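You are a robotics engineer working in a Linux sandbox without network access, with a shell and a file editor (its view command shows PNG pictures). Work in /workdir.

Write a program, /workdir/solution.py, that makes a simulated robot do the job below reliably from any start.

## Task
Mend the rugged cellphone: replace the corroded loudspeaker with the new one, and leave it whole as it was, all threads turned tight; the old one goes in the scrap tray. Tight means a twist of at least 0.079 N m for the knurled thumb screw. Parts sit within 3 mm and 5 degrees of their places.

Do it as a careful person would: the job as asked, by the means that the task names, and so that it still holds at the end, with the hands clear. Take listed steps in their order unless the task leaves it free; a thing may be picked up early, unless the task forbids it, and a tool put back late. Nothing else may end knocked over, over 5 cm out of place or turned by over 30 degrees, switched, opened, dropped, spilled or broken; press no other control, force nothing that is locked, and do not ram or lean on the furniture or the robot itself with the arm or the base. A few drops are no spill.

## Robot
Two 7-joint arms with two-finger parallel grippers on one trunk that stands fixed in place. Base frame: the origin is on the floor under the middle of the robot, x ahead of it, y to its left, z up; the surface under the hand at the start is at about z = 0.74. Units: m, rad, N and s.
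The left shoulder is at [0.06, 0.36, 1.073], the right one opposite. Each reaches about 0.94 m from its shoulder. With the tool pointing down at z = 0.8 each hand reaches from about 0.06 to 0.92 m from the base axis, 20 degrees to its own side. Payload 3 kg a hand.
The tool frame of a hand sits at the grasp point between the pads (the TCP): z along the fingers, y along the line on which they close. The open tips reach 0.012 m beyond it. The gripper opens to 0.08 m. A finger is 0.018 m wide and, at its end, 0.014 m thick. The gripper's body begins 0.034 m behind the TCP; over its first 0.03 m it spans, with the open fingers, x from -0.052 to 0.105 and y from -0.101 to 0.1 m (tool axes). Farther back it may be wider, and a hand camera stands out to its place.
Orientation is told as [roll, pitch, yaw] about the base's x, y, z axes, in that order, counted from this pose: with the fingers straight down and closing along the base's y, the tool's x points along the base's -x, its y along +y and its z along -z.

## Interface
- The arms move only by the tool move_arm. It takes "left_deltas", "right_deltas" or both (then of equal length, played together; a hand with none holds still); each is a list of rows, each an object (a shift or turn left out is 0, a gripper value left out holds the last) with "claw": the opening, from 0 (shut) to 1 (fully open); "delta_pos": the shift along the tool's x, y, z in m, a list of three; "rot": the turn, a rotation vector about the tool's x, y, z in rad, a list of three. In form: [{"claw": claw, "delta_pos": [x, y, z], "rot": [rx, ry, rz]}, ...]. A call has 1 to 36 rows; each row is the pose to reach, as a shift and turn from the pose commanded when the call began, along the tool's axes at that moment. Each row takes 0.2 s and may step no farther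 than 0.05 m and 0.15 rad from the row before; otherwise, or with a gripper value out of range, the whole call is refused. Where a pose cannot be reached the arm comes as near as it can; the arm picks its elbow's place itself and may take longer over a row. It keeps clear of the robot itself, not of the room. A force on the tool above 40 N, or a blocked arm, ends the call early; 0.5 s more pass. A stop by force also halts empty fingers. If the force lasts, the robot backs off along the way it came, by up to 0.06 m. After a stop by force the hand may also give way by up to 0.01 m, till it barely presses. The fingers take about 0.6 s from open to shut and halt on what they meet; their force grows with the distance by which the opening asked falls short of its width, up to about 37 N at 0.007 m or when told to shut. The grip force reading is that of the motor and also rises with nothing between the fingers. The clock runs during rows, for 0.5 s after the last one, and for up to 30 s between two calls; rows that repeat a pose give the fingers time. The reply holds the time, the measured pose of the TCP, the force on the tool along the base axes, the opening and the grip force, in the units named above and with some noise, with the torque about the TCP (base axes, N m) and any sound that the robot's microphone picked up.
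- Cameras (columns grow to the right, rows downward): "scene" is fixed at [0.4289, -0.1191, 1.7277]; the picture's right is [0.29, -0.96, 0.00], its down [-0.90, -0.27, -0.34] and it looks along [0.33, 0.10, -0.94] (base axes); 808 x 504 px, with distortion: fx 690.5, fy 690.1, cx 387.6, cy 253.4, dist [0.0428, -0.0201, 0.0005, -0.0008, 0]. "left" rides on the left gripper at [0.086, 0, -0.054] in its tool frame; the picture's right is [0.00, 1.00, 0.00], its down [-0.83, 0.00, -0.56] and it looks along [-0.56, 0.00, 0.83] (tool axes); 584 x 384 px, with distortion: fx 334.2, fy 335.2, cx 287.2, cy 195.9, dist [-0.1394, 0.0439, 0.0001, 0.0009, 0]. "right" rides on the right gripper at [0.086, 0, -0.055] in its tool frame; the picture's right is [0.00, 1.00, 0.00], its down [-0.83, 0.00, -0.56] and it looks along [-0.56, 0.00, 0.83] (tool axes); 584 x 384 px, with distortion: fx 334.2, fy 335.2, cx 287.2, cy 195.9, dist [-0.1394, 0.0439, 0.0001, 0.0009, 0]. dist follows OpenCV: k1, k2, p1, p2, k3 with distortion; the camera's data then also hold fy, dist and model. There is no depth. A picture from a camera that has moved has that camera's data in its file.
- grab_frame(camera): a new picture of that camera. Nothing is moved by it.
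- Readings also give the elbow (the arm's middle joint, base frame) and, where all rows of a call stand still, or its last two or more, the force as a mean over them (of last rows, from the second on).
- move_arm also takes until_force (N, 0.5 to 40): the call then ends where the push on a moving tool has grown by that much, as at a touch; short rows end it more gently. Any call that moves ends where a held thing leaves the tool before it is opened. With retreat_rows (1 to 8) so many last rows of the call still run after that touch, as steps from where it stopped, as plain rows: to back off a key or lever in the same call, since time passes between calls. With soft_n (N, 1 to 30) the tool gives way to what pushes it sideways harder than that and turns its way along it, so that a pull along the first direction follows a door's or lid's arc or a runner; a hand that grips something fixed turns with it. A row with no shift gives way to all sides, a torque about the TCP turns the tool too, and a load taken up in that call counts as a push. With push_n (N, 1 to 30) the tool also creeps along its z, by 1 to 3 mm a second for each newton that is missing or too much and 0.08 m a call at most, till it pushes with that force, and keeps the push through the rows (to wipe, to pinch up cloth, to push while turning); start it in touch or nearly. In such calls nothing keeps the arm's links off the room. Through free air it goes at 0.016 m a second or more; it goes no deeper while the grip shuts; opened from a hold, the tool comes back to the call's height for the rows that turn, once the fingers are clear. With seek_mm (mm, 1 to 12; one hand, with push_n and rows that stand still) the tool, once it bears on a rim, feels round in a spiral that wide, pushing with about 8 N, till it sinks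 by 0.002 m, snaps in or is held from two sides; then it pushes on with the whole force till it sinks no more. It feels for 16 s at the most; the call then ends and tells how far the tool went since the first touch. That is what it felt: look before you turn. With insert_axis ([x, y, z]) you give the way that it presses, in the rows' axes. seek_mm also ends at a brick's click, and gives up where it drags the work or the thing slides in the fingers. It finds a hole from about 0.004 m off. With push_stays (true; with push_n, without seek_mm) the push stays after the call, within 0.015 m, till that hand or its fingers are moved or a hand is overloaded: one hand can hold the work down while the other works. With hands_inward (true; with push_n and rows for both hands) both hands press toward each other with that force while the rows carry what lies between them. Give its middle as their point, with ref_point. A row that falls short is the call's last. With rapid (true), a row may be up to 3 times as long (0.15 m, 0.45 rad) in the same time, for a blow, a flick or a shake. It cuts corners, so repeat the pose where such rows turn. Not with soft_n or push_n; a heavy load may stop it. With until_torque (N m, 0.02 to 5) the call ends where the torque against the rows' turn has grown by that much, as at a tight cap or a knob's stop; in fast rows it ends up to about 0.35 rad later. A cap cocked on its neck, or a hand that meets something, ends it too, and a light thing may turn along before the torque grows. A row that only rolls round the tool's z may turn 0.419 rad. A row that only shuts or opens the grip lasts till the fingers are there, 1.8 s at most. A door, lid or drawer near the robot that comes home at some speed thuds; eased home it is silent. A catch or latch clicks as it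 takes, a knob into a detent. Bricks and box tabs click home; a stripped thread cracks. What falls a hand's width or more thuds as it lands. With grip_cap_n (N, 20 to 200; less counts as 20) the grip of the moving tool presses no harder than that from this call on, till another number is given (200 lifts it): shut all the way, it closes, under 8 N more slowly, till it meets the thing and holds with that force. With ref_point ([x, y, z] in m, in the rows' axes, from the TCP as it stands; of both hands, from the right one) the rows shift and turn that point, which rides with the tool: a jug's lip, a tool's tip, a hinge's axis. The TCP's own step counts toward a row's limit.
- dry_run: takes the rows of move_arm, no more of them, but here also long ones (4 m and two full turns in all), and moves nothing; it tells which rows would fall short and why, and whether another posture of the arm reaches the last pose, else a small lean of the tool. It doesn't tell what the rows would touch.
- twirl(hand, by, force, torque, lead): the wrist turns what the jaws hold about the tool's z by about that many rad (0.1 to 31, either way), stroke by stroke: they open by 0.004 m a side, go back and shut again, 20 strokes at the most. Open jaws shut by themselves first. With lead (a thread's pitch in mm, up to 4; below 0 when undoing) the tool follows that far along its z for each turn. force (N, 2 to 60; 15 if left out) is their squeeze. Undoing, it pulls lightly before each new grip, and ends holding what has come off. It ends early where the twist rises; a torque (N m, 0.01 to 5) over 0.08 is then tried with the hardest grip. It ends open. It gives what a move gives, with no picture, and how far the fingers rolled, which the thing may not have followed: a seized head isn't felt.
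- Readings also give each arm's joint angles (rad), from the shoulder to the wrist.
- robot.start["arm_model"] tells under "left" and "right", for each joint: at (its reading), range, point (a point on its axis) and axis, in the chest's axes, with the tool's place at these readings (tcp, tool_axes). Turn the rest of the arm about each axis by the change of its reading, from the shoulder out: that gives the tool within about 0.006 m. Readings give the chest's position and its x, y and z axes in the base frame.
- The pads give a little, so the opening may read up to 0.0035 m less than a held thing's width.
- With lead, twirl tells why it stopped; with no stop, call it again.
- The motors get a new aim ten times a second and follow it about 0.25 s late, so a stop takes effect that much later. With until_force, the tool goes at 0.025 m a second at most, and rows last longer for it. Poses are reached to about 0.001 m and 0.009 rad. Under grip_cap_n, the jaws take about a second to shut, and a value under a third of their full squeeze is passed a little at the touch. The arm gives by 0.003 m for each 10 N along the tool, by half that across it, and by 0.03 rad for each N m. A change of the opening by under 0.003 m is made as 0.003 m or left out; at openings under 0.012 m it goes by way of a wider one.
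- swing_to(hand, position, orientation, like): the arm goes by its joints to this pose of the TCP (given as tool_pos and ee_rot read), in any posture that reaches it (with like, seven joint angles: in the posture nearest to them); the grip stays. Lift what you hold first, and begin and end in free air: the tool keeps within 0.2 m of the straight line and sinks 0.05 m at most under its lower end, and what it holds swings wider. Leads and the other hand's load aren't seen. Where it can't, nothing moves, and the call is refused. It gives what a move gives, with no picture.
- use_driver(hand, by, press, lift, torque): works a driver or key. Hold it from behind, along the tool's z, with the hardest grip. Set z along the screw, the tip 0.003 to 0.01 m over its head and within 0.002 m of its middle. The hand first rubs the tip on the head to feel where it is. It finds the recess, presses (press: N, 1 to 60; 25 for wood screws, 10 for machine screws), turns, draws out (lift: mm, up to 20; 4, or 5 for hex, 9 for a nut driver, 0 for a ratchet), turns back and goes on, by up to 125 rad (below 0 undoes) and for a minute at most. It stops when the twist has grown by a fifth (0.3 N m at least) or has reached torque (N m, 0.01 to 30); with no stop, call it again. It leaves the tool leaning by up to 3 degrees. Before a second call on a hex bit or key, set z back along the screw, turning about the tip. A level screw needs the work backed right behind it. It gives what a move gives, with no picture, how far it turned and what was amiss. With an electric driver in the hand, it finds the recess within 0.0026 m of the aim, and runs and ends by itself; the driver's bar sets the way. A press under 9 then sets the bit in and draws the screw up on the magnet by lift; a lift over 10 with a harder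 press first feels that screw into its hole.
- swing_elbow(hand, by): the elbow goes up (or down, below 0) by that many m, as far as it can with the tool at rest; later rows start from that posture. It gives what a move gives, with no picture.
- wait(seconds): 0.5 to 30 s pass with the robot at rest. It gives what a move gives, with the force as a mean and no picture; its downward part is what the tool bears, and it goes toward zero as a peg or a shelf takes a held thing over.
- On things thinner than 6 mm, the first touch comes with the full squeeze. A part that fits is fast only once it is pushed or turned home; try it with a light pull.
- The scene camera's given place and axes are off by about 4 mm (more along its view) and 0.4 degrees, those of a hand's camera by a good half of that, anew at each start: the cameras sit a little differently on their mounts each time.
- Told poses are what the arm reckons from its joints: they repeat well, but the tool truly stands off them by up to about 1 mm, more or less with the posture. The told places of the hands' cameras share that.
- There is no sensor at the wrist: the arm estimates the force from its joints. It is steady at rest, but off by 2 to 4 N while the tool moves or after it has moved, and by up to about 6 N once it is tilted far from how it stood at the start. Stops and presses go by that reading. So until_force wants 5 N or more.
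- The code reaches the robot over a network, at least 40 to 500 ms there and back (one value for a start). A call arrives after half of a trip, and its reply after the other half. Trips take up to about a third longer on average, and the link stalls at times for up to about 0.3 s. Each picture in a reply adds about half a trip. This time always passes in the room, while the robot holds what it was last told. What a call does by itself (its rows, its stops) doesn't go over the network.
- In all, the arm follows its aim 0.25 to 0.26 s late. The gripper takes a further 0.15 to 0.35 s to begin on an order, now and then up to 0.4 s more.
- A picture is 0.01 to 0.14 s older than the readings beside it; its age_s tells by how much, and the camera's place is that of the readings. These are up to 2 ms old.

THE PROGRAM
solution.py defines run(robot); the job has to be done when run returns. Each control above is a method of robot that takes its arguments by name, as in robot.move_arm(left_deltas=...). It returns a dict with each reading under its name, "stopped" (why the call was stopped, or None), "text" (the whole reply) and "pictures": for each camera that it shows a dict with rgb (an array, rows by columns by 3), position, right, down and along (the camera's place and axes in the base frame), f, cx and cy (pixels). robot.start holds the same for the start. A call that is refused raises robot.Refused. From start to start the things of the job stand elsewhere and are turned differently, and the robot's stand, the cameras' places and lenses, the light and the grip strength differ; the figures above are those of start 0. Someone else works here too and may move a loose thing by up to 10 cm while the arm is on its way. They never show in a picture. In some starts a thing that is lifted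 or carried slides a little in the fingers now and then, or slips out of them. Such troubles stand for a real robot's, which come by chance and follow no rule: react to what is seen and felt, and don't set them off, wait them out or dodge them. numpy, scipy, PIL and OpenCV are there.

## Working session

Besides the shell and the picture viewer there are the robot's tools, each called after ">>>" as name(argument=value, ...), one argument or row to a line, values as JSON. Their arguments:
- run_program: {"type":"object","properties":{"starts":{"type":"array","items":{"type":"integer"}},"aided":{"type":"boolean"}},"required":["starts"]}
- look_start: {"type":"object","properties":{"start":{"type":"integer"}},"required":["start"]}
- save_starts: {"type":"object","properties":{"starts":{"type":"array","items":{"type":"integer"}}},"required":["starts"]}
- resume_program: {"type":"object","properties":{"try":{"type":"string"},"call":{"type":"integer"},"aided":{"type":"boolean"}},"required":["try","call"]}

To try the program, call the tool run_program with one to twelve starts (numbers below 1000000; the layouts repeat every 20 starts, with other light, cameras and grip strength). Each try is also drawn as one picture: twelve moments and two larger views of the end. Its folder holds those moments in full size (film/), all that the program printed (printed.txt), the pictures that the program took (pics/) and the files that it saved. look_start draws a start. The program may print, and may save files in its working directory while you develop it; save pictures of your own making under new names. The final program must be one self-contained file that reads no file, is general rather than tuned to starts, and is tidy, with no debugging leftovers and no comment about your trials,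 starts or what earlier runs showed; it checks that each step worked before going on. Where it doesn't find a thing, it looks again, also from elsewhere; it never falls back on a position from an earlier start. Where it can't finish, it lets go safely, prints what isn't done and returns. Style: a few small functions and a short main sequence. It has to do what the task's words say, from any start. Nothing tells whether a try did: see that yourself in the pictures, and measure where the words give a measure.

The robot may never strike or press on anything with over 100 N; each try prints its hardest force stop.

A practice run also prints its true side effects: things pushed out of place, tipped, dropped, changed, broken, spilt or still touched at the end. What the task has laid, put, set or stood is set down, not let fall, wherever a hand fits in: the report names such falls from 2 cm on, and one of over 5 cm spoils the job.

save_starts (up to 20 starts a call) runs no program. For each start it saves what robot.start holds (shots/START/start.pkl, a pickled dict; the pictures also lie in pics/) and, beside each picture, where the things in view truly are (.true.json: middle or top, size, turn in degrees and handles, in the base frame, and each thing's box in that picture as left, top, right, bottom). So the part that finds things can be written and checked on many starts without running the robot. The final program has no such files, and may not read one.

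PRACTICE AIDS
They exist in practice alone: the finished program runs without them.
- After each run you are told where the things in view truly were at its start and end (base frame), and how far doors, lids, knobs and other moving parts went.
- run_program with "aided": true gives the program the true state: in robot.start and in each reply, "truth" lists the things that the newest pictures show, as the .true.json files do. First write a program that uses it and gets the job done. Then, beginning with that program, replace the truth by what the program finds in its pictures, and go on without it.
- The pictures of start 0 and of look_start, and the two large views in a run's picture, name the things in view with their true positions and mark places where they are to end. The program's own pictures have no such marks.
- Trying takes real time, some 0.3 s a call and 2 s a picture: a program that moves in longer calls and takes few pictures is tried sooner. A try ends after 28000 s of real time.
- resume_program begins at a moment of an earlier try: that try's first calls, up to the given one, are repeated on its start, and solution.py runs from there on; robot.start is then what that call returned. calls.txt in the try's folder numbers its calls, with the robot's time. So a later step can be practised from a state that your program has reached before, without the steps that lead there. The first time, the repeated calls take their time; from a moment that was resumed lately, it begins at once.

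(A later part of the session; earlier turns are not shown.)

```bash
cd /workdir; cat dev/xlib.py; echo ------; cat dev/e12.py; echo ------; cat dev/t6.py; echo -----; cat dev/t7.py; echo ----; cat dev/vl.py; cat dev/t3.py | head -40
```

```text
import numpy as np, cv2, pickle, json
from scipy.spatial.transform import Rotation as Rot
LOG = open('log.txt', 'w')
def log(*a):
    print(*a, file=LOG, flush=True)
R0 = np.diag([-1.0, 1.0, -1.0])
def rmat(yaw=0, pitch=0, roll=0):
    return Rot.from_euler('xyz', [roll, pitch, yaw]).as_matrix() @ R0
class Arm:
    def __init__(s, robot, name):
        s.robot, s.name = robot, name
        s.take(robot.start); s.n = 0
    def take(s, r):
        s.r = r
        s.p = np.array(r[s.name + '_tool_pos'])
        s.R = Rot.from_euler('xyz', r[s.name + '_ee_rot']).as_matrix() @ R0
        s.w = r[s.name + '_width']
        return r
    def show(s, tag=''):
        r = s.r; n = s.name
        log(tag, 't', r['time_s'], 'p', r[n+'_tool_pos'], 'rot', r[n+'_ee_rot'], 'F', r[n+'_force'], 'T', r[n+'_torque'], 'w', r[n+'_width'], 'g', r[n+'_grasp_force'], 'stop', (r['stopped'] or '')[:20])
        extra = [l for l in r['text'].split('\n') if not l.startswith(('left_', 'right_', 'chest', 'time_s', 'left joints', 'right joints'))]
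        if extra: log('      ', [e[:110] for e in extra])
    def go(s, p=None, R=None, w=None, step=0.04, hold=0, tag='go', **kw):
        p = s.p if p is None else np.array(p, float); R = s.R if R is None else R
        d = s.R.T @ (p - s.p); rv = Rot.from_matrix(s.R.T @ R).as_rotvec()
        n = int(max(1, np.ceil(np.linalg.norm(d) / step), np.ceil(np.linalg.norm(rv) / 0.14)))
        rows = [dict(delta_pos=(d * k / n).tolist(), rot=(rv * k / n).tolist()) for k in range(1, n + 1)]
        rows += [dict(rows[-1]) for _ in range(hold)]
        if w is not None: rows[0]['claw'] = w / 0.08
        s.take(s.robot.move_arm(**{s.name + '_deltas': rows}, **kw)); s.show(tag)
        return s.r
    def grip(s, w, **kw):
        s.take(s.robot.move_arm(**{s.name + '_deltas': [dict(claw=w / 0.08)]}, **kw)); s.show('grip')
    def pic(s, tag, cam=None):
        r = s.robot.grab_frame(camera=cam or s.name)
        pickle.dump(dict(pic=r['pictures'][cam or s.name], p=s.p, R=s.R, w=s.w, truth=r.get('truth')), open(tag + '.pkl', 'wb'))
        cv2.imwrite('x_' + tag + '.png', r['pictures'][cam or s.name]['rgb'][:, :, ::-1])
        return r
def things(r):
    T = {}
    tr = r['truth']
    for t in (tr['things'] if isinstance(tr, dict) else tr):
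        if 'centre' in t: T.setdefault(t['name'], []).append(t)
    return T
def tell(r, *names):
    for t in r['truth']:
        if any(n in t['name'] for n in names): log('      truth', t['name'], t.get('centre'), t.get('yaw'), t.get('tilt'), t.get('foot_top_z'))

def exact(A, p, R, **kw):
    A.go(p, R, **kw)
    for k in range(3):
        if np.linalg.norm(A.p - p) < 0.00025 and Rot.from_matrix(A.R.T @ R).magnitude() < 0.003: break
        A.go(p, R, tag='fix')
------
def run(robot):
    c = np.array(things(robot.start)['rugged cellphone'][0]['centre'])
    h = np.pi / 2
    views = [(0, 0, 0, 0, 0.88), (0, 0, 0.02, 0, 0.82), (-h, 0, 0, 0, 0.83), (-h, 0, 0, -0.04, 0.81), (-h, 0, 0.04, 0, 0.87), (-2 * h, 0, 0, 0, 0.83), (-2 * h, 0, -0.03, 0.03, 0.81), (-h, 0, 0, 0, 0.83),
             (0, 0.4, 0, 0, 0.84), (0, 0, 0.06, 0, 0.83), (h, 0, 0, 0, 0.83), (h, 0, 0, 0.04, 0.81), (0, 0, 0.02, 0, 0.82)]
    for name, sgn in (('left', 1), ('right', -1)):
        L = Arm(robot, name)
        for k, (yaw, pitch, dx, dy, z) in enumerate(views):
            if sgn < 0 and yaw < -3: yaw = -2.4
            L.go([c[0] + dx, c[1] + dy, z], rmat(yaw, pitch), hold=3); L.pic(f'{name[0]}{k}')
        L.go([c[0], c[1], 0.95], rmat(0))
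        L.go([0.45, sgn * 0.4, 1.0], rmat(0))
------
from s4 import *
SHELL = np.vstack([edge(-RED, -6, 0, 0, 33.9, 39.9, 4), ring(-RED, -35.05, 0, 0, 10.7)] + [edge(-RED, 29 + 4 * k, 0, 0, 1.65, 22, gap=3.1) for k in range(-2, 3)])
def tool(d):
    t = np.eye(4); t[:3, :3] = d['R']; t[:3, 3] = d['p']; return t
def calib(L, at0, zs=1e-4, ts=1e-4):
    x = np.zeros(12)
    for it, reach in enumerate([14, 10, 6, 3, 2, 2]):
        M = SHELL if it > 2 else SHELL[:75]
        for l in L: l.camera = l.tool @ nudge(MOUNT, x[6:])
        E = [l.edges(M, nudge(at0, x[:6]), reach) for l in L]
        def res(x, split=False):
            r = [np.sum((l.pixels(place(nudge(at0, x[:6]), e[0]), l.tool @ nudge(MOUNT, x[6:])) - e[1]) * e[2], 1) for l, e in zip(L, E)]
            return r if split else np.concatenate(r + [x / [1, 1, zs, ts, ts, 1, 0.01, 0.01, 0.01, 0.003, 0.003, 0.003]])
        x = least_squares(res, x, loss='cauchy', f_scale=max(0.5, reach / 4), x_scale=1e-3).x
    return x, res(x, True)
def per_view(L, at, mount):
    out = []
    for l in L:
        l.camera = l.tool @ mount; y = np.zeros(6)
        for reach in (4, 2):
            e = l.edges(SHELL[:75], nudge(at, y), reach)
            y = least_squares(lambda y: np.r_[np.sum((l.pixels(place(nudge(at, y), e[0])) - e[1]) * e[2], 1), y / [1, 1, 1e-6, 1e-5, 1e-5, 1]], y, loss='cauchy', f_scale=0.5, x_scale=1e-3).x
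        out.append(np.round(y[[0, 1]] * 1000, 1).tolist())
    return out
if __name__ == '__main__':
  for run in ['014_start2', '014_start4', '014_start14']:
    for h in 'lr':
      for mode in 'AB':
        D = [load(run, f'{h}{k}') for k in range(13)]
        c = truth(D[0], 'shell')[0]['centre']
        L = [Look(d['pic'], tool(d) if mode == 'B' else campose(d['pic']) @ np.linalg.inv(MOUNT), MOUNT) for d in D]
        at0 = pose(c[0], c[1], 0.781, -np.pi / 2)
        x, r = calib(L, at0, 1e-2, 3e-3)
        print(mode, run, h, 'shell', np.round(x[:6] * 1000, 1), 'mount', np.round(x[6:] * 1000, 1), 'rms', [round(float(np.sqrt(np.mean(q ** 2))), 1) for q in r])
        print('    ', str(per_view(L, nudge(at0, x[:6]), nudge(MOUNT, x[6:]))).replace(',', ''))
-----
import sol, time, glob, sys
from sol import *
from vl import load, truth
np.set_printoptions(suppress=True, linewidth=200)
def campose(p):
    m = np.eye(4); m[:3, :3] = Rotation.from_matrix(np.array([p['right'], p['down'], p['along']]).T).as_matrix(); m[:3, 3] = p['position']; return m
NAMES = {'rear shell': 'shell', 'screw stand': 'screw stand', 'scrap tray': 'scrap tray', 'spare part rest': 'spare part rest'}
for run in sorted(glob.glob('../runs/010_*')):
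    run = run.split('/')[-1]; out = []
    for tag, y, parts in (('sl', 0.2, [(SHELL, .041), (STAND, .003)]), ('sr', -0.1, [(TRAY, .022), (REST, .003)])):
        d = load(run, tag); l = Look(d['pic'], np.eye(4), campose(d['pic']))
        for part, h in parts:
            t0 = time.time()
            found = [fit(l, part, at, FLAT, 3 + 1.5 * cell / l.pixel_size(at)) for at, cell in candidates(l, part, pose(0.65, y, TABLE + h), 0.3, np.pi)]
            T = truth(d, NAMES[part.name]); at, m = max(found, key=lambda e: e[1])
            err = np.round((at[:2, 3] - T[0]['centre'][:2]) * 1000) if T else None
            out.append(f"{part.name[-5:]} {err} {round(np.degrees(wrap(numbers(at)[3] - np.radians(T[0]['yaw']), part.twin))) if T else ''} {[round(float(f[1]), 2) for f in found]} {time.time() - t0:.1f}s")
    print(run[4:], ' | '.join(out))
----
import numpy as np, cv2, pickle
from scipy.spatial.transform import Rotation as Rot
def load(run, tag): return pickle.load(open(f'/workdir/runs/{run}/{tag}.pkl', 'rb'))
def truth(d, name): 
    T = d['truth']; T = T['things'] if isinstance(T, dict) else T
    return [t for t in T if name in t['name'] and 'centre' in t]
class View:
    def __init__(s, pic, fix=np.zeros(6)):
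        s.pic = pic; s.rgb = pic['rgb']
        R = np.array([pic['right'], pic['down'], pic['along']]).T
        s.C = np.array(pic['position']) + R @ fix[:3]; s.R = R @ Rot.from_rotvec(fix[3:]).as_matrix()
    def px(s, P):
        p = s.pic; Q = (np.asarray(P) - s.C) @ s.R
        x, y = Q[..., 0] / Q[..., 2], Q[..., 1] / Q[..., 2]; r = x * x + y * y
        k1, k2, p1, p2, k3 = p['dist']; g = 1 + r * (k1 + r * (k2 + r * k3))
        return np.stack([p['f'] * (x * g + 2 * p1 * x * y + p2 * (r + 2 * x * x)) + p['cx'], p['fy'] * (y * g + p1 * (r + 2 * y * y) + 2 * p2 * x * y) + p['cy']], -1)
    def ortho(s, c, hx, hy, res):
        """rows: -x ... picture right = +y, picture down = +x"""
        X, Y = np.meshgrid(np.arange(-hx, hx + 1e-9, res), np.arange(-hy, hy + 1e-9, res), indexing='ij')
        uv = s.px(np.stack([X + c[0], Y + c[1], X * 0 + c[2]], -1)).astype(np.float32)
        return cv2.remap(s.rgb, uv[..., 0], uv[..., 1], cv2.INTER_CUBIC)
def grid(im, hx, hy, res, step=0.01, gamma=1.0):
    im = ((im / 255.) ** gamma * 255).astype(np.uint8)[:, :, ::-1].copy()
    for x in np.arange(-int(hx / step), int(hx / step) + 1) * step:
        for y in np.arange(-int(hy / step), int(hy / step) + 1) * step:
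            cv2.drawMarker(im, (int(round((y + hy) / res)), int(round((x + hx) / res))), (255, 0, 255) if (x or y) else (0, 0, 255), cv2.MARKER_CROSS, 7, 1)
    return im
from core import *
from vl import load, truth
np.set_printoptions(suppress=True, linewidth=200)
RED = np.array([1., 0, 0])
def shell(m):
    wx, wl, ww, wc, dx, dd, sx, sp, sw, sl, L, W, cr = m
    return [edge(-RED, wx, 0, 0, wl, ww, wc), ring(-RED, dx, 0, 0, dd)] + [edge(-RED, sx + sp * k, 0, 0, sw, sl, gap=3.1) for k in range(-2, 3)]
m0 = np.array([-6., 34, 40, 4, -35, 10.8, 29, 4.05, 1.6, 22, 128, 58, 8])
def campose(p):
    m = np.eye(4); m[:3, :3] = Rotation.from_matrix(np.array([p['right'], p['down'], p['along']]).T).as_matrix(); m[:3, 3] = p['position']; return m
MOUNT = np.eye(4); MOUNT[:3, 3] = 0.0857, 0, -0.054; MOUNT[:3, :3] = Rotation.from_euler('zyx', [np.pi / 2, -0.598, 0]).as_matrix()
if __name__ == '__main__':
  for run in ['011_start2', '011_start4', '011_start6', '011_start14']:
    D = [load(run, f'cal{k}') for k in range(7)]
    c = truth(D[0], 'shell')[0]['centre']
    L = [Look(d['pic'], campose(d['pic']) @ np.linalg.inv(MOUNT), MOUNT) for d in D]
    at0 = pose(c[0], c[1], 0.781, -np.pi / 2)
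    x = np.zeros(12); m = m0.copy(); n0 = len(np.vstack(shell(m)))
    for it, reach in enumerate([14, 10, 6, 3, 2, 2, 2, 2]):
        M = np.vstack(shell(m)); keep = np.arange(len(M)) < (len(M) if it > 3 else 75)
        for l in L: l.camera = l.tool @ nudge(MOUNT, x[6:])
        E = [l.edges(M[keep], nudge(at0, x[:6]), reach) for l in L]
        J = []
        for k in range(10):
            mm = m.copy(); mm[k] += 1e-5; J.append((np.vstack(shell(mm))[:, :3] - M[:, :3]) / 1e-5)
        J = np.stack(J, -1)[keep]
        def res(y, split=False):
            x = y[:12]
            r = [np.sum((l.pixels(place(nudge(at0, x[:6]), e[0] + J[e[4]] @ y[12:] * 1000), l.tool @ nudge(MOUNT, x[6:])) - e[1]) * e[2], 1) for l, e in zip(L, E)]
            return r if split else np.concatenate(r + [x / [1, 1, 3e-3, 3e-3, 3e-3, 1, 0.01, 0.01, 0.01, 0.01, 0.01, 0.01], y[12:] / (np.r_[1e-6, [1] * 9] if it > 3 else 1e-6)])
        y = least_squares(res, np.r_[x, np.zeros(10)], loss='cauchy', f_scale=max(0.5, reach / 4), x_scale=1e-3).x
        x = y[:12]; m[:10] += y[12:] * 1000
    print(run, 'shell', np.round(x[:6] * 1000, 2), 'mount', np.round(x[6:] * 1000, 2), 'rms', [round(float(np.sqrt(np.mean(r ** 2))), 2) for r in res(y, True)])
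    print('   ', np.round(m, 2))
    # outline
    at = nudge(at0, x[:6]); O = edge(RED, 0, 0, 0, 128, 58, 8)
    for l in L: l.camera = l.tool @ nudge(MOUNT, x[6:])
    o = []
    for l in L:
        eye = (l.camera[:3, 3] - at[:3, 3]) @ at[:3, :3]
```

```bash
cd /workdir; ls runs/003_start4 runs/007_start4 runs/012_start4 runs/013_start4; cat runs/013_start4/log.txt | cut -c1-260 | head -60; cat shots/4/pics/*left*.true.json | head -c 3500
```

```text
runs/003_start4:
a0.pkl
a1.pkl
b0.pkl
b1.pkl
c0.pkl
c1.pkl
calls.txt
d0.pkl
d1.pkl
e0.pkl
e1.pkl
film
film.png
pics
printed.txt
solution.py
x_a0.png
x_a1.png
x_b0.png
x_b1.png
x_c0.png
x_c1.png
x_d0.png
x_d1.png
x_e0.png
x_e1.png

runs/007_start4:
a0.pkl
a1.pkl
b0.pkl
b1.pkl
c0.pkl
c1.pkl
calls.txt
d0.pkl
d1.pkl
film
film.png
pics
printed.txt
solution.py
x_a0.png
x_a1.png
x_b0.png
x_b1.png
x_c0.png
x_c1.png
x_d0.png
x_d1.png

runs/012_start4:
calls.txt
film
film.png
log.txt
pics
printed.txt
solution.py

runs/013_start4:
calls.txt
film
film.png
log.txt
out.pkl
pics
printed.txt
solution.py
go t 2.2 p [0.6126, 0.3324, 0.8688] rot [0.0, 0.0, 0.004] F [0.8, -0.4, 0.2] T [0.21, 0.17, 0.08] w 0.08 g 0.1 stop 
go t 6.3 p [0.7076, 0.1083, 0.8852] rot [-0.002, -0.003, -1.576] F [1.5, 1.6, -1.8] T [-0.13, 0.23, -0.04] w 0.08 g 0.0 stop 
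go t 8.4 p [0.6819, 0.1433, 0.8933] rot [0.002, 0.004, -1.571] F [1.2, 0.2, 0.3] T [-0.04, 0.15, 0.07] w 0.08 g 0.1 stop 
go t 12.4 p [0.5059, 0.2635, 0.8919] rot [-0.005, -0.003, 0.002] F [1.3, -1.5, -2.1] T [0.35, 0.1, 0.09] w 0.08 g 0.0 stop 
go t 16.5 p [0.5725, 0.2762, 0.8783] rot [0.002, -0.002, 1.569] F [-0.1, 1.1, -0.9] T [-0.16, 0.02, -0.04] w 0.08 g 0.0 stop 
go t 19.4 p [0.6002, 0.0467, 0.8842] rot [0.002, 0.0, 1.571] F [0.6, 0.2, -1.3] T [0.16, 0.26, 0.0] w 0.08 g 0.0 stop 
go t 23.4 p [0.5449, 0.0922, 0.9046] rot [0.0, 0.002, 0.0] F [0.1, 1.1, -0.9] T [0.05, -0.12, 0.05] w 0.08 g 0.0 stop 
go t 27.5 p [0.5613, 0.1694, 0.919] rot [0.0, 0.0, -1.571] F [0.4, -0.5, -0.8] T [0.14, -0.04, 0.06] w 0.08 g 0.1 stop 
go t 31.3 p [0.7117, 0.2541, 0.893] rot [-0.002, 0.002, -2.997] F [0.4, 0.5, 0.8] T [0.07, -0.03, 0.03] w 0.08 g 0.1 stop 
go t 35.2 p [0.5604, 0.0564, 0.918] rot [0.005, 0.004, -1.572] F [0.2, 1.2, 0.8] T [-0.08, 0.22, 0.22] w 0.08 g 0.1 stop 
go t 39.2 p [0.6132, 0.0401, 0.8981] rot [-0.002, 0.002, -0.003] F [-0.3, 0.9, -0.9] T [0.09, -0.16, -0.01] w 0.08 g 0.0 stop 
go t 41.9 p [0.6705, 0.2154, 0.9139] rot [-0.002, 0.002, 0.002] F [0.6, -0.3, 0.0] T [0.08, -0.03, 0.21] w 0.08 g 0.0 stop 
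go t 44.5 p [0.4496, 0.3493, 0.9999] rot [-0.002, 0.0, 0.002] F [0.8, -0.6, -1.0] T [-0.09, 0.06, 0.15] w 0.08 g 0.2 stop 
go t 46.9 p [0.5085, -0.1854, 0.8877] rot [0.0, -0.002, 0.002] F [-0.3, -0.3, -1.6] T [-0.03, -0.18, -0.03] w 0.08 g 0.1 stop 
go t 51.0 p [0.5144, -0.2242, 0.9108] rot [0.001, -0.002, 1.571] F [-2.5, -0.5, -0.2] T [-0.03, -0.19, -0.16] w 0.08 g 0.1 stop 
go t 53.6 p [0.6304, -0.0912, 0.9101] rot [-0.002, 0.0, 1.569] F [-1.2, -0.4, -0.1] T [0.24, -0.24, -0.07] w 0.08 g 0.0 stop 
go t 57.7 p [0.6122, -0.1785, 0.9058] rot [-0.002, 0.002, 0.002] F [0.4, 0.3, 0.4] T [-0.13, 0.12, -0.01] w 0.08 g 0.1 stop 
go t 61.7 p [0.5321, -0.2872, 0.9009] rot [0.0, 0.002, -1.576] F [-0.2, -0.5, 0.3] T [0.02, -0.14, -0.02] w 0.08 g 0.2 stop 
go t 64.8 p [0.6717, -0.0664, 0.9071] rot [0.0, -0.002, -1.571] F [-1.1, -0.4, -0.8] T [0.12, -0.22, -0.07] w 0.08 g 0.1 stop 
go t 68.9 p [0.5424, -0.029, 0.912] rot [0.002, 0.0, 0.003] F [0.0, -1.1, 0.4] T [0.1, -0.15, -0.12] w 0.08 g 0.1 stop 
go t 73.0 p [0.6899, -0.3068, 0.8888] rot [0.002, -0.002, 1.573] F [-0.9, 1.1, -1.9] T [-0.05, -0.26, -0.14] w 0.08 g 0.0 stop 
go t 76.8 p [0.5605, -0.0023, 0.8968] rot [0.007, -0.002, 2.997] F [-1.1, 1.4, -0.7] T [-0.07, -0.25, -0.1] w 0.08 g 0.0 stop 
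go t 80.6 p [0.6586, -0.2924, 0.8768] rot [-0.003, -0.004, 1.574] F [-0.6, 0.2, -0.1] T [0.0, -0.05, -0.1] w 0.08 g 0.0 stop 
go t 84.7 p [0.5477, -0.2231, 0.9081] rot [0.0, -0.001, -0.004] F [0.1, -1.0, 0.1] T [0.01, -0.2, 0.01] w 0.08 g 0.0 stop 
go t 87.6 p [0.7121, -0.0527, 0.8885] rot [0.0, -0.001, -0.004] F [-2.5, 0.6, 0.8] T [-0.18, -0.41, -0.07] w 0.08 g 0.1 stop 
go t 91.6 p [0.452, -0.3504, 1.0015] rot [0.002, 0.003, 0.007] F [-0.2, -0.6, -0.5] T [-0.02, -0.22, -0.08] w 0.08 g 0.0 stop 
{"time_s": 0.0, "things": [{"name": "new loudspeaker", "centre": [0.694, -0.059, 0.755], "size": [0.02, 0.028, 0.007], "yaw": -105.0, "tilt": 0, "foot_top_z": [0.752, 0.759], "box": [32, 175, 53, 199]}, {"name": "yellow rear shell", "centre": [0.608, 0.11, 0.771], "size": [0.128, 0.058, 0.02], "yaw": -90.0, "tilt": 0, "foot_top_z": [0.761, 0.781], "box": [82, 90, 220, 155]}, {"name": "knurled thumb screw", "centre": [0.608, 0.165, 0.782], "size": [0.016, 0.016, 0.018], "yaw": -90.0, "tilt": 0, "foot_top_z": [0.773, 0.791], "box": [194, 120, 212, 139]}, {"name": "knurled thumb screw", "centre": [0.608, 0.055, 0.782], "size": [0.016, 0.016, 0.018], "yaw": -90.0, "tilt": 0, "foot_top_z": [0.773, 0.791], "box": [85, 122, 105, 140]}, {"name": "scrap tray", "top": [0.538, -0.13, 0.744], "size": [0.1, 0.076], "yaw": -90.0}, {"name": "rugged cellphone", "centre": [0.608, 0.11, 0.766], "size": [0.128, 0.058, 0.027], "yaw": -90.0, "tilt": 0, "foot_top_z": [0.752, 0.779], "box": [96, 89, 221, 141]}, {"name": "scrap tray", "centre": [0.538, -0.13, 0.751], "size": [0.11, 0.085, 0.022], "yaw": -90.0, "tilt": 0, "foot_top_z": [0.74, 0.762], "box": [-11, 74, -4, 97]}, {"name": "screw stand", "centre": [0.688, 0.31, 0.746], "size": [0.09, 0.036, 0.013], "yaw": -90.0, "tilt": 0, "foot_top_z": [0.74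, 0.753], "box": [304, 163, 382, 190]}, {"name": "spare part rest", "centre": [0.694, -0.059, 0.746], "size": [0.07, 0.07, 0.012], "yaw": -105.0, "tilt": 0, "foot_top_z": [0.74, 0.752], "box": [18, 152, 78, 209]}, {"name": "leaflet", "centre": [0.897, 0.101, 0.873], "size": [0.42, 0.193, 0.265], "yaw": -82.0, "tilt": 0, "foot_top_z": [0.74, 1.005], "box": [22, 230, 348, 404]}]}
```

View /workdir/start0/pics/000_scene.png

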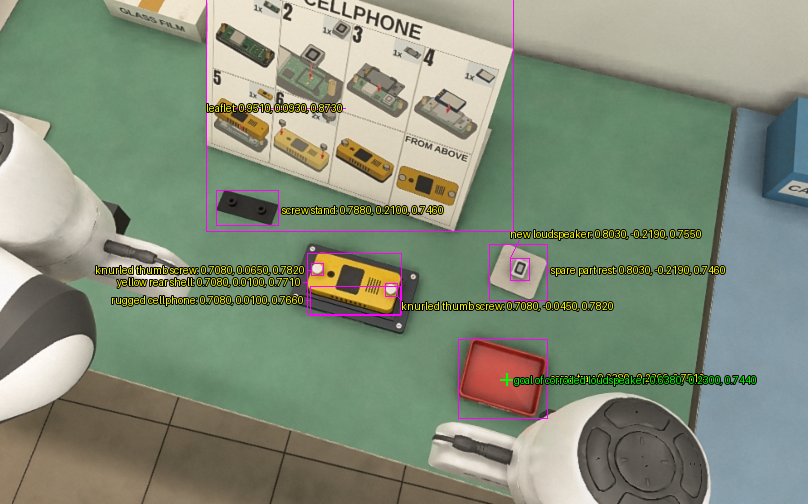

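```bash
cd /workdir; cat dev/mont.py; ls runs/004_start4 runs/005_start4 runs/006_start4 runs/008_start4 runs/009_start4 | grep -v pkl | tr '\n' ' '; python dev/mont.py dev/a.png 3 0.9 runs/004_start4/x_*.png; for f in e2 e3 e4 e5 e6 e7; do echo "## $f"; sed -n '/def run/,$p' dev/$f.py; done
```

```text
import sys, cv2, numpy as np
out, cols, scale = sys.argv[1], int(sys.argv[2]), float(sys.argv[3])
ims = []
for f in sys.argv[4:]:
    rot = f.endswith('@'); f = f.rstrip('@')
    i = cv2.imread(f)
    if rot: i = i[::-1, ::-1].copy()
    i = cv2.resize(i, None, fx=scale, fy=scale, interpolation=cv2.INTER_CUBIC if scale > 1 else cv2.INTER_AREA)
    cv2.putText(i, f.split('/')[-1][:-4], (4, 14), cv2.FONT_HERSHEY_SIMPLEX, 0.5, (255, 0, 255), 1)
    ims.append(i)
h = max(i.shape[0] for i in ims); w = max(i.shape[1] for i in ims)
ims = [cv2.copyMakeBorder(i, 0, h - i.shape[0], 0, w - i.shape[1], 0) for i in ims]
while len(ims) % cols: ims.append(np.zeros_like(ims[0]))
cv2.imwrite(out, np.vstack([np.hstack(ims[i:i + cols]) for i in range(0, len(ims), cols)]))
runs/004_start4: calls.txt film film.png pics printed.txt solution.py x_a0.png x_a1.png x_a2.png x_b0.png x_b1.png x_b2.png x_b3.png x_b4.png  runs/005_start4: calls.txt film film.png pics printed.txt solution.py x_a0.png x_a1.png x_a2.png x_a3.png x_b0.png x_b1.png x_b2.png x_b3.png x_b4.png x_b5.png x_c0.png x_c1.png x_c2.png x_c3.png  runs/006_start4: calls.txt film film.png pics printed.txt solution.py x_a0.png x_a1.png x_a2.png x_a3.png x_b0.png x_b1.png x_b2.png x_c0.png x_c1.png x_c2.png x_c3.png x_c4.png x_c5.png x_d0.png x_d1.png x_d2.png x_d3.png x_d4.png x_e0.png x_e1.png x_e2.png x_e3.png x_f0.png x_f1.png x_f2.png  runs/008_start4: calls.txt film film.png printed.txt solution.py  runs/009_start4: calls.txt film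 film.png pics printed.txt solution.py x_a.png ## e2
def run(robot):
    L = Arm(robot, 'left')
    T = things(robot.start)
    c = np.array(T['rugged cellphone'][0]['centre'])
    s = np.array(T['screw stand'][0]['centre'])
    for k, dy in enumerate([0.055, -0.055]):
        L.go([c[0], c[1] + dy, 0.83], rmat(0), w=0.03)
        L.go([c[0], c[1] + dy, 0.7945], rmat(0), hold=1)
        L.pic(f'a{k}')
        for j in range(3):
            r = L.take(robot.twirl(hand='left', by=-31, force=20, lead=-1.0)); L.show('twirl'); tell(r, 'screw')
            if L.w < 0.018: break
        L.pic(f'b{k}')
        L.go(L.p + [0, 0, 0.03]); tell(L.r, 'thumb')
        L.go(None, rmat(0)); L.pic(f'c{k}'); tell(L.r, 'thumb')
        L.go([s[0], s[1] + (0.025 if k == 0 else -0.025), 0.82], rmat(0))
        L.go([s[0], s[1] + (0.025 if k == 0 else -0.025), 0.782], rmat(0))
        L.pic(f'd{k}')
        L.go([s[0], s[1] + (0.025 if k == 0 else -0.025), 0.762], rmat(0), step=0.003, until_force=6); tell(L.r, 'thumb')
        L.grip(0.03)
        L.go(L.p + [0, 0, 0.06]); L.pic(f'e{k}'); tell(L.r, 'thumb')
## e3
def run(robot):
    L = Arm(robot, 'left') if 'left_tool_pos' in robot.start else None
    c = np.array([0.608, 0.11, 0.766])
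    Y = rmat(-np.pi/2)
    L.go([c[0], c[1], 0.83], Y, w=0.08)
    L.go([c[0], c[1], 0.779], Y, hold=1)
    L.grip(0.0); tell(L.r, 'shell')
    L.pic('a0')
    L.go(L.p + [0, 0, 0.03], step=0.005); tell(L.r, 'shell', 'cell')
    L.go(L.p + [0, 0, 0.04]); L.pic('a1')
    L.go([c[0]-0.10, c[1]+0.17, 0.85], Y)
    L.go([c[0]-0.10, c[1]+0.17, 0.768], Y)
    L.go([c[0]-0.10, c[1]+0.17, 0.75], Y, step=0.003, until_force=6); tell(L.r, 'shell')
    L.grip(0.08)
    L.go(L.p + [0, 0, 0.08]); L.pic('a2'); tell(L.r, 'shell')
    L.go([c[0]+0.02, c[1], 0.82], Y); L.pic('b0'); tell(L.r, '')
    L.go([c[0]+0.02, c[1], 0.80], rmat(0)); L.pic('b1')
    L.go([c[0]+0.06, c[1], 0.80], rmat(0)); L.pic('b2')
    L.go([c[0], c[1], 0.795], rmat(0)); L.pic('b3')
    L.go([c[0], c[1]+0.02, 0.80], rmat(np.pi/2)); L.pic('b4')
    L.go([c[0], c[1], 0.82], rmat(0))
## e4
def run(robot):
    L = Arm(robot, 'left')
    c = np.array([0.608, 0.11, 0.766])
    Y = rmat(-np.pi/2)
    L.go([c[0], c[1], 0.81], Y, w=0.055)
    L.go([c[0], c[1], 0.7845], Y, hold=1)
    L.pic('a0')
    L.grip(0.0); tell(L.r, 'batt', 'frame')
    L.pic('a1')
    L.go(L.p + [0, 0, 0.02], step=0.005); tell(L.r, 'batt', 'frame')
    L.go(L.p + [0, 0, 0.04]); L.pic('a2')
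    q = np.array([c[0]-0.11, c[1]+0.02])
    L.go([*q, 0.84], Y)
    L.go([*q, 0.762], Y)
    L.go([*q, 0.745], Y, step=0.003, until_force=6); tell(L.r, 'batt')
    L.grip(0.06)
    L.go(L.p + [0, 0, 0.06]); L.pic('a3'); tell(L.r, 'batt')
    L.go([c[0], c[1], 0.82], Y); L.pic('b0')
    L.go([c[0]+0.04, c[1], 0.81], rmat(0)); L.pic('b1')
    L.go([c[0], c[1], 0.795], rmat(0)); L.pic('b2')
    L.go([c[0], c[1], 0.80], Y, w=0.062)
    L.go([c[0], c[1], 0.777], Y, hold=1)
    L.grip(0.0); tell(L.r, 'frame'); L.pic('b3')
    L.go(L.p + [0, 0, 0.02], step=0.005); tell(L.r, 'frame')
    L.go(L.p + [0, 0, 0.04]); L.pic('b4')
    q = np.array([c[0]-0.01, c[1]+0.19])
    L.go([*q, 0.84], Y)
    L.go([*q, 0.762], Y)
    L.go([*q, 0.745], Y, step=0.003, until_force=6); tell(L.r, 'frame')
    L.grip(0.062)
    L.go(L.p + [0, 0, 0.06]); L.pic('b5'); tell(L.r, 'frame')
    L.go([c[0], c[1], 0.82], Y, w=0.08); L.pic('c0'); tell(L.r, 'speak', 'board', 'cell')
    L.go([c[0], c[1]-0.05, 0.80], Y); L.pic('c1')
    L.go([c[0]+0.04, c[1], 0.81], rmat(0)); L.pic('c2')
    L.go([c[0]+0.01, c[1]-0.03, 0.795], rmat(0)); L.pic('c3')
    L.go([c[0]+0.01, c[1]-0.03, 0.82], rmat(0))
## e5
def run(robot):
    L = Arm(robot, 'left')
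    c = np.array([0.608, 0.11, 0.766])
    Y = rmat(-np.pi/2)
    pk = np.array([0.608, 0.083])
    L.go([*pk, 0.80], Y, w=0.04)
    L.go([*pk, 0.777], Y, hold=1)
    L.pic('a0')
    L.grip(0.0); tell(L.r, 'corr')
    L.pic('a1')
    L.go(L.p + [0, 0, 0.02], step=0.005); tell(L.r, 'corr')
    L.go(L.p + [0, 0, 0.01])
    L.go([0.538, -0.13, 0.807], rmat(-1.0)); L.pic('a2')
    L.go([0.538, -0.13, 0.77])
    L.go([0.538, -0.13, 0.75], step=0.003, until_force=6); tell(L.r, 'corr')
    L.grip(0.04)
    L.go(L.p + [0, 0, 0.06]); L.pic('a3'); tell(L.r, 'corr')
    L.go([*pk, 0.80], Y); L.pic('b0')
    L.go([pk[0], pk[1]-0.03, 0.80], Y); L.pic('b1')
    L.go([pk[0]+0.02, pk[1], 0.80], rmat(0)); L.pic('b2')
    N = rmat(np.radians(-105))
    L.go([0.694, -0.059, 0.81], N); L.pic('c0')
    L.go([0.694, -0.059, 0.7685], N, hold=1); L.pic('c1')
    L.grip(0.0); tell(L.r, 'new')
    L.go(L.p + [0, 0, 0.04]); L.pic('c2'); tell(L.r, 'new')
    L.go([*pk, 0.805], Y); L.pic('c3')
    L.go([*pk, 0.783], Y, hold=1); L.pic('c4'); tell(L.r, 'new')
    L.go([*pk, 0.77], Y, step=0.002, until_force=8); tell(L.r, 'new')
    L.grip(0.04); tell(L.r, 'new')
    L.go(L.p + [0, 0, 0.03]); L.pic('c5'); tell(L.r, 'new')
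    # frame
    L.go([0.599, 0.301, 0.81], Y, w=0.062); L.pic('d0')
    L.go([0.599, 0.301, 0.76], Y)
    L.go([0.599, 0.301, 0.745], Y, step=0.003, until_force=6)
    L.go(L.p + [0, 0, 0.0005])
    L.grip(0.0); tell(L.r, 'frame')
    L.go(L.p + [0, 0, 0.05]); L.pic('d1'); tell(L.r, 'frame')
    L.go([0.608, 0.11, 0.805], Y); L.pic('d2')
    L.go([0.608, 0.11, 0.788], Y, hold=1); L.pic('d3'); tell(L.r, 'frame')
    L.go([0.608, 0.11, 0.775], Y, step=0.002, until_force=6); tell(L.r, 'frame')
    L.grip(0.06); tell(L.r, 'frame')
    L.go(L.p + [0, 0, 0.03]); L.pic('d4'); tell(L.r, 'frame')
    # battery
    L.go([0.498, 0.131, 0.81], Y, w=0.055); L.pic('e0')
    L.go([0.498, 0.131, 0.754], Y, hold=1)
    L.grip(0.0); tell(L.r, 'batt')
    L.go(L.p + [0, 0, 0.05]); L.pic('e1')
    L.go([0.608, 0.11, 0.805], Y)
    L.go([0.608, 0.11, 0.792], Y, hold=1); L.pic('e2'); tell(L.r, 'batt')
    L.go([0.608, 0.11, 0.778], Y, step=0.002, until_force=6); tell(L.r, 'batt')
    L.grip(0.055); tell(L.r, 'batt')
    L.go(L.p + [0, 0, 0.03]); L.pic('e3'); tell(L.r, 'batt', 'frame')
    # shell
    L.go([0.509, 0.28, 0.82], Y, w=0.08)
    L.go([0.509, 0.28, 0.758], Y, hold=1)
    L.grip(0.0)
    L.go(L.p + [0, 0, 0.06]); L.pic('f0')
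    L.go([0.608, 0.11, 0.815], Y)
    L.go([0.608, 0.11, 0.802], Y, hold=1); L.pic('f1'); tell(L.r, 'shell')
    L.go([0.608, 0.11, 0.772], Y, step=0.002, until_force=6); tell(L.r, 'shell')
    L.grip(0.08); tell(L.r, 'shell')
    L.go(L.p + [0, 0, 0.04]); L.pic('f2'); tell(L.r, 'shell')
## e6
def run(robot):
    L = Arm(robot, 'left')
    c = np.array([0.608, 0.11, 0.766])
    Z = rmat(0)
    for k, (dy, sy) in enumerate([(0.055, 0.334), (-0.055, 0.286)]):
        L.go([0.687, sy, 0.82], Z, w=0.03); L.pic(f'a{k}')
        L.go([0.687, sy, 0.7675], Z, hold=1)
        L.grip(0); tell(L.r, 'thumb')
        L.go(L.p + [0, 0, 0.05]); L.pic(f'b{k}'); tell(L.r, 'thumb')
        L.go([c[0], c[1] + dy, 0.818], Z)
        L.go([c[0], c[1] + dy, 0.807], Z, hold=1); L.pic(f'c{k}'); tell(L.r, 'thumb')
        L.go([c[0], c[1] + dy, 0.795], Z, step=0.002, until_force=6); tell(L.r, 'thumb')
        for j in range(5):
            r = L.take(robot.twirl(hand='left', by=31, force=15, lead=0.7, torque=0.12 if k == 0 else 0.1)); L.show('twirl'); tell(r, 'thumb')
            if r['stopped']: print(r['text']); break
        L.pic(f'd{k}')
        if k == 0:
            L.grip(0)
            L.take(robot.wait(seconds=1)); L.show('wait')
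            for j in range(6):
                L.take(robot.move_arm(left_deltas=[dict(rot=[0, 0, 0.01])] * 3)); L.show('turn'); tell(L.r, 'thumb')
            L.grip(0.03)
            L.take(robot.wait(seconds=1)); L.show('wait')
        L.go(L.p + [0, 0, 0.04])
## e7
def run(robot):
    L = Arm(robot, 'left')
    L.go([0.608, 0.165, 0.7945], hold=1); L.pic('a')
    def scr():
        return [(t['yaw'], t['centre'][2]) for t in L.r['truth'] if 'thumb' in t['name'] and abs(t['centre'][1] - 0.165) < 0.01]
    def tz(): return L.r['left_torque'][2]
    L.grip(0); print(scr())
    for step, n in [(0.05, 1)] * 5 + [(0.1, 2)] * 3 + [(0.2, 2)] * 2 + [(0.4, 1)] * 2:
        L.take(robot.move_arm(left_deltas=[dict(rot=[0, 0, step * (k + 1)]) for k in range(n)])); a = tz()
        ex = [l for l in L.r['text'].split('\n') if not l.startswith(('left', 'right', 'chest', 'time_s'))]
        s1 = scr()
        L.take(robot.move_arm(left_deltas=[dict(claw=0.3)])); c = tz(); s2 = scr()
        L.take(robot.move_arm(left_deltas=[dict(claw=0)])); d = tz()
        print(step, n, 'tool', round(np.degrees(L.r['left_ee_rot'][2]), 1), 'screw', s1, s2, 'Tz', a, c, d, 'twist', round(a - c, 2), ex)
    L.grip(0.03)
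    L.go(None, rmat(np.radians(-170)))
    L.go(None, rmat(np.radians(-10)))
    for tq in (0.12, 0.2, 0.3, 0.5):
        L.take(robot.twirl(hand='left', by=3, force=15, lead=0.7, torque=tq)); L.show('twirl'); print(tq, scr(), L.r['stopped'])
    L.go(L.p + [0, 0, 0.04])
```

View /workdir/dev/a.png

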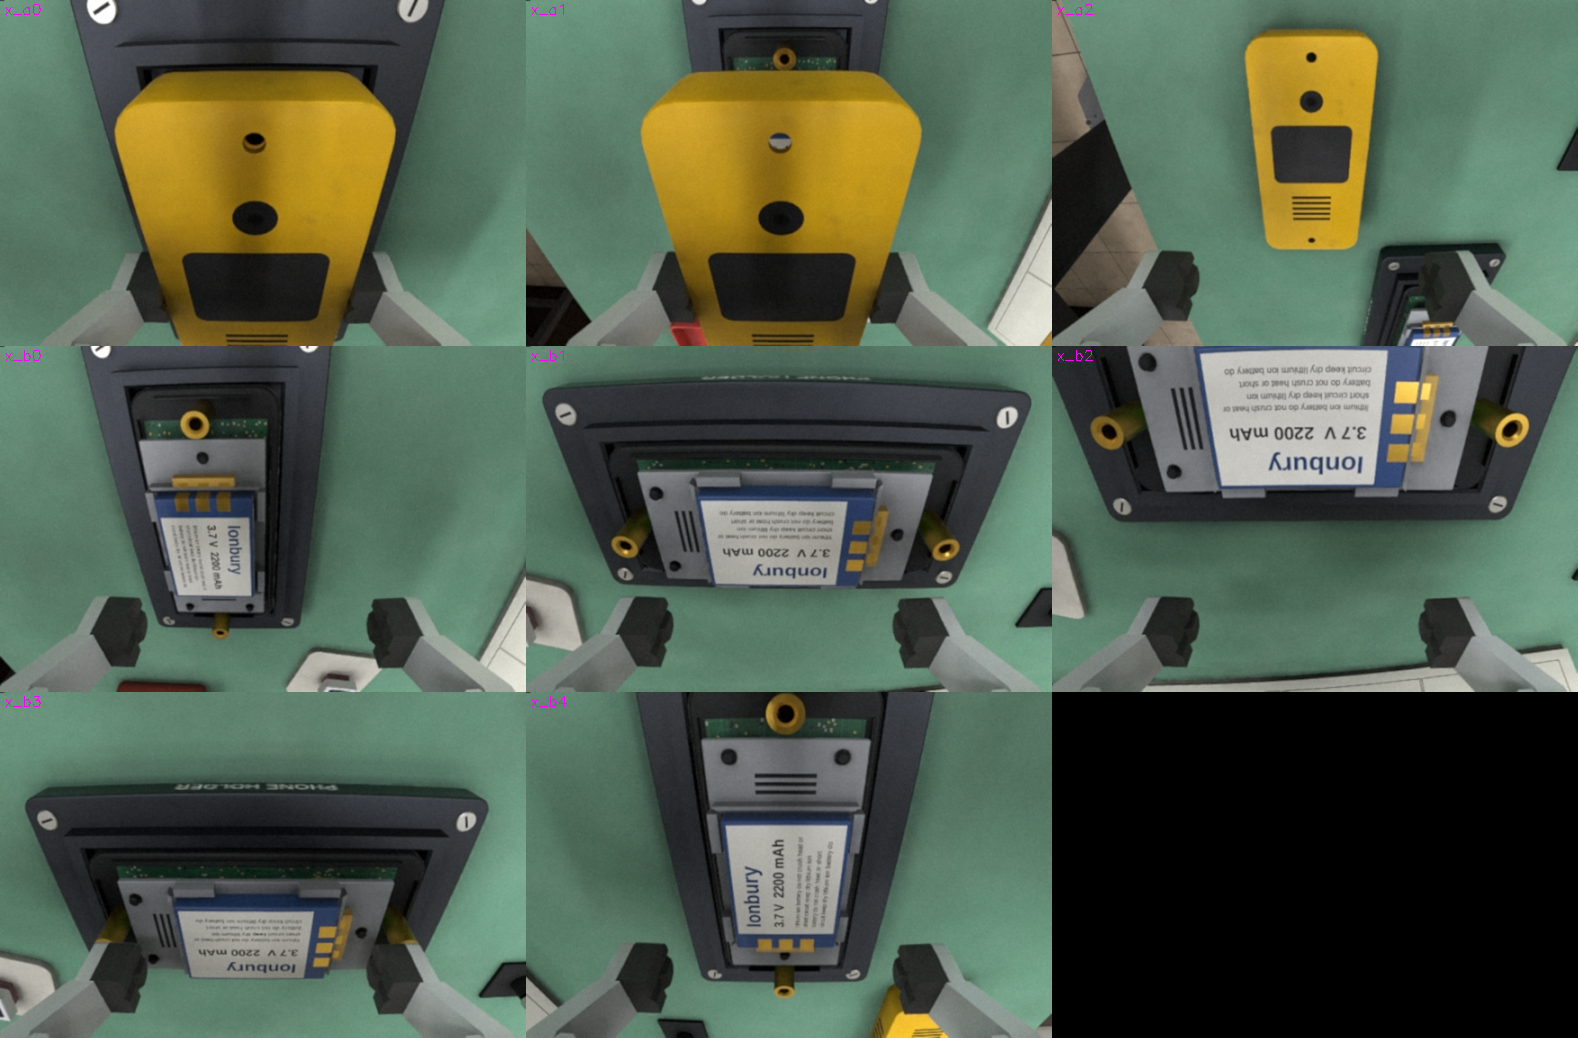

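```bash
cd /workdir; R=runs/006_start4; python dev/mont.py dev/a.png 4 0.7 $R/x_{a0,a2,a3,b0,b1,c0,c2,c3,c5,d0,d1,d2,d4,e0,e1,e3}.png; R=runs/003_start4; S=runs/007_start4; python dev/mont.py dev/b.png 4 0.7 $R/x_{a0,c0,d0,e0}.png $S/x_{a0,b0,c0,d0}.png; tail -30 runs/003_start4/printed.txt | cut -c1-300
```

```text
go t 204.8 p [0.6072, 0.0552, 0.8298] rot [0.005, 0.005, 0.0] F [1.0, 0.6, -0.3] T [0.1, 0.16, 0.01] w 0.0304 g 0.1 stop None pics []
go t 205.9 p [0.6078, 0.0551, 0.7946] rot [-0.003, -0.007, 0.0] F [-0.9, -0.2, -1.5] T [0.01, -0.1, 0.04] w 0.0304 g 0.0 stop None pics []
twirl t 271.0 p [0.6074, 0.0549, 0.7972] rot [-0.005, 0.005, 1.756] F [1.2, 0.4, -0.6] T [0.13, 0.23, 0.1] w 0.025 g 0.0 stop None pics []
       ['fingers rolled: -14.312', 'strokes: 6']
      truth {'name': 'knurled thumb screw', 'centre': [0.687, 0.334, 0.753], 'size': [0.016, 0.016, 0.018], 'yaw': -98.0, 'tilt': 3, 'foot_top_z': [0.744, 0.763]}
      truth {'name': 'knurled thumb screw', 'centre': [0.608, 0.055, 0.784], 'size': [0.016, 0.016, 0.018], 'yaw': 8.0, 'tilt': 0, 'foot_top_z': [0.775, 0.793]}
twirl t 333.8 p [0.6073, 0.0557, 0.7994] rot [0.0, 0.007, 1.766] F [2.3, -0.4, -0.9] T [0.08, 0.13, 0.27] w 0.0248 g 0.0 stop None pics []
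       ['fingers rolled: -12.566', 'strokes: 5']
      truth {'name': 'knurled thumb screw', 'centre': [0.687, 0.334, 0.753], 'size': [0.016, 0.016, 0.018], 'yaw': -98.0, 'tilt': 3, 'foot_top_z': [0.744, 0.763]}
      truth {'name': 'knurled thumb screw', 'centre': [0.608, 0.055, 0.785], 'size': [0.016, 0.016, 0.018], 'yaw': 5.0, 'tilt': 0, 'foot_top_z': [0.776, 0.794]}
twirl t 393.0 p [0.6072, 0.0561, 0.8051] rot [-0.005, 0.002, 1.768] F [1.8, 0.1, 0.3] T [0.03, 0.26, 0.08] w 0.0151 g 17.3 stop it has come off its thread and is still held pics []
       ['fingers rolled: -12.566', 'strokes: 5', 'stopped: it has come off its thread and is still held']
      truth {'name': 'knurled thumb screw', 'centre': [0.687, 0.334, 0.753], 'size': [0.016, 0.016, 0.018], 'yaw': -98.0, 'tilt': 3, 'foot_top_z': [0.744, 0.763]}
      truth {'name': 'knurled thumb screw', 'centre': [0.608, 0.055, 0.791], 'size': [0.016, 0.016, 0.018], 'yaw': 3.0, 'tilt': 0, 'foot_top_z': [0.782, 0.8]}
go t 394.3 p [0.6074, 0.056, 0.8348] rot [-0.005, 0.0, 1.768] F [0.2, 0.3, -1.8] T [0.02, -0.07, 0.12] w 0.0147 g 36.9 stop None pics []
      truth {'name': 'knurled thumb screw', 'centre': [0.687, 0.334, 0.753], 'size': [0.016, 0.016, 0.018], 'yaw': -98.0, 'tilt': 3, 'foot_top_z': [0.744, 0.763]}
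      truth {'name': 'knurled thumb screw', 'centre': [0.608, 0.055, 0.821], 'size': [0.016, 0.016, 0.018], 'yaw': 3.0, 'tilt': 0, 'foot_top_z': [0.812, 0.83]}
go t 397.7 p [0.6075, 0.0561, 0.8355] rot [0.002, -0.002, 0.007] F [0.6, -0.2, -0.6] T [0.09, 0.2, -0.15] w 0.0147 g 36.6 stop None pics []
      truth {'name': 'knurled thumb screw', 'centre': [0.687, 0.334, 0.753], 'size': [0.016, 0.016, 0.018], 'yaw': -98.0, 'tilt': 3, 'foot_top_z': [0.744, 0.763]}
      truth {'name': 'knurled thumb screw', 'centre': [0.607, 0.056, 0.822], 'size': [0.016, 0.016, 0.018], 'yaw': -98.0, 'tilt': 1, 'foot_top_z': [0.812, 0.831]}
go t 400.2 p [0.6886, 0.2844, 0.8193] rot [-0.005, 0.0, 0.0] F [1.8, -0.1, -1.0] T [0.01, 0.15, 0.13] w 0.0147 g 37.3 stop None pics []
go t 401.2 p [0.6885, 0.2854, 0.7821] rot [0.003, -0.002, -0.007] F [0.6, -1.0, -1.6] T [0.17, 0.13, 0.1] w 0.0147 g 37.1 stop None pics []
go t 403.8 p [0.6883, 0.285, 0.768] rot [0.003, -0.003, 0.002] F [1.2, 0.7, 0.6] T [0.03, 0.06, 0.01] w 0.0147 g 37.3 stop stopped in row 7 (left hand): the force on the tool changed by as much as was asked; the commanded pose now lies on the row's line, as far along as the tool got pics []
       ["stopped in row 7 (left hand): the force on the tool changed by as much as was asked; the commanded pose now lies on the row's line, as far along as the tool got"]
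      truth {'name': 'knurled thumb screw', 'centre': [0.687, 0.334, 0.753], 'size': [0.016, 0.016, 0.018], 'yaw': -99.0, 'tilt': 4, 'foot_top_z': [0.744, 0.763]}
      truth {'name': 'knurled thumb screw', 'centre': [0.688, 0.285, 0.754], 'size': [0.016, 0.016, 0.018], 'yaw': -99.0, 'tilt': 1, 'foot_top_z': [0.745, 0.763]}
grip t 405.0 p [0.6876, 0.2851, 0.7678] rot [0.003, 0.005, 0.002] F [0.5, 0.6, 0.1] T [0.04, -0.01, 0.0] w 0.0298 g 0.0 stop None pics []
go t 406.1 p [0.6876, 0.2852, 0.8273] rot [0.003, 0.005, 0.002] F [2.3, 0.3, -2.2] T [0.15, 0.22, -0.03] w 0.0298 g 0.1 stop None pics []
      truth {'name': 'knurled thumb screw', 'centre': [0.687, 0.334, 0.753], 'size': [0.016, 0.016, 0.018], 'yaw': -99.0, 'tilt': 3, 'foot_top_z': [0.744, 0.763]}
      truth {'name': 'knurled thumb screw', 'centre': [0.687, 0.286, 0.753], 'size': [0.016, 0.016, 0.018], 'yaw': -104.0, 'tilt': 4, 'foot_top_z': [0.744, 0.763]}
```

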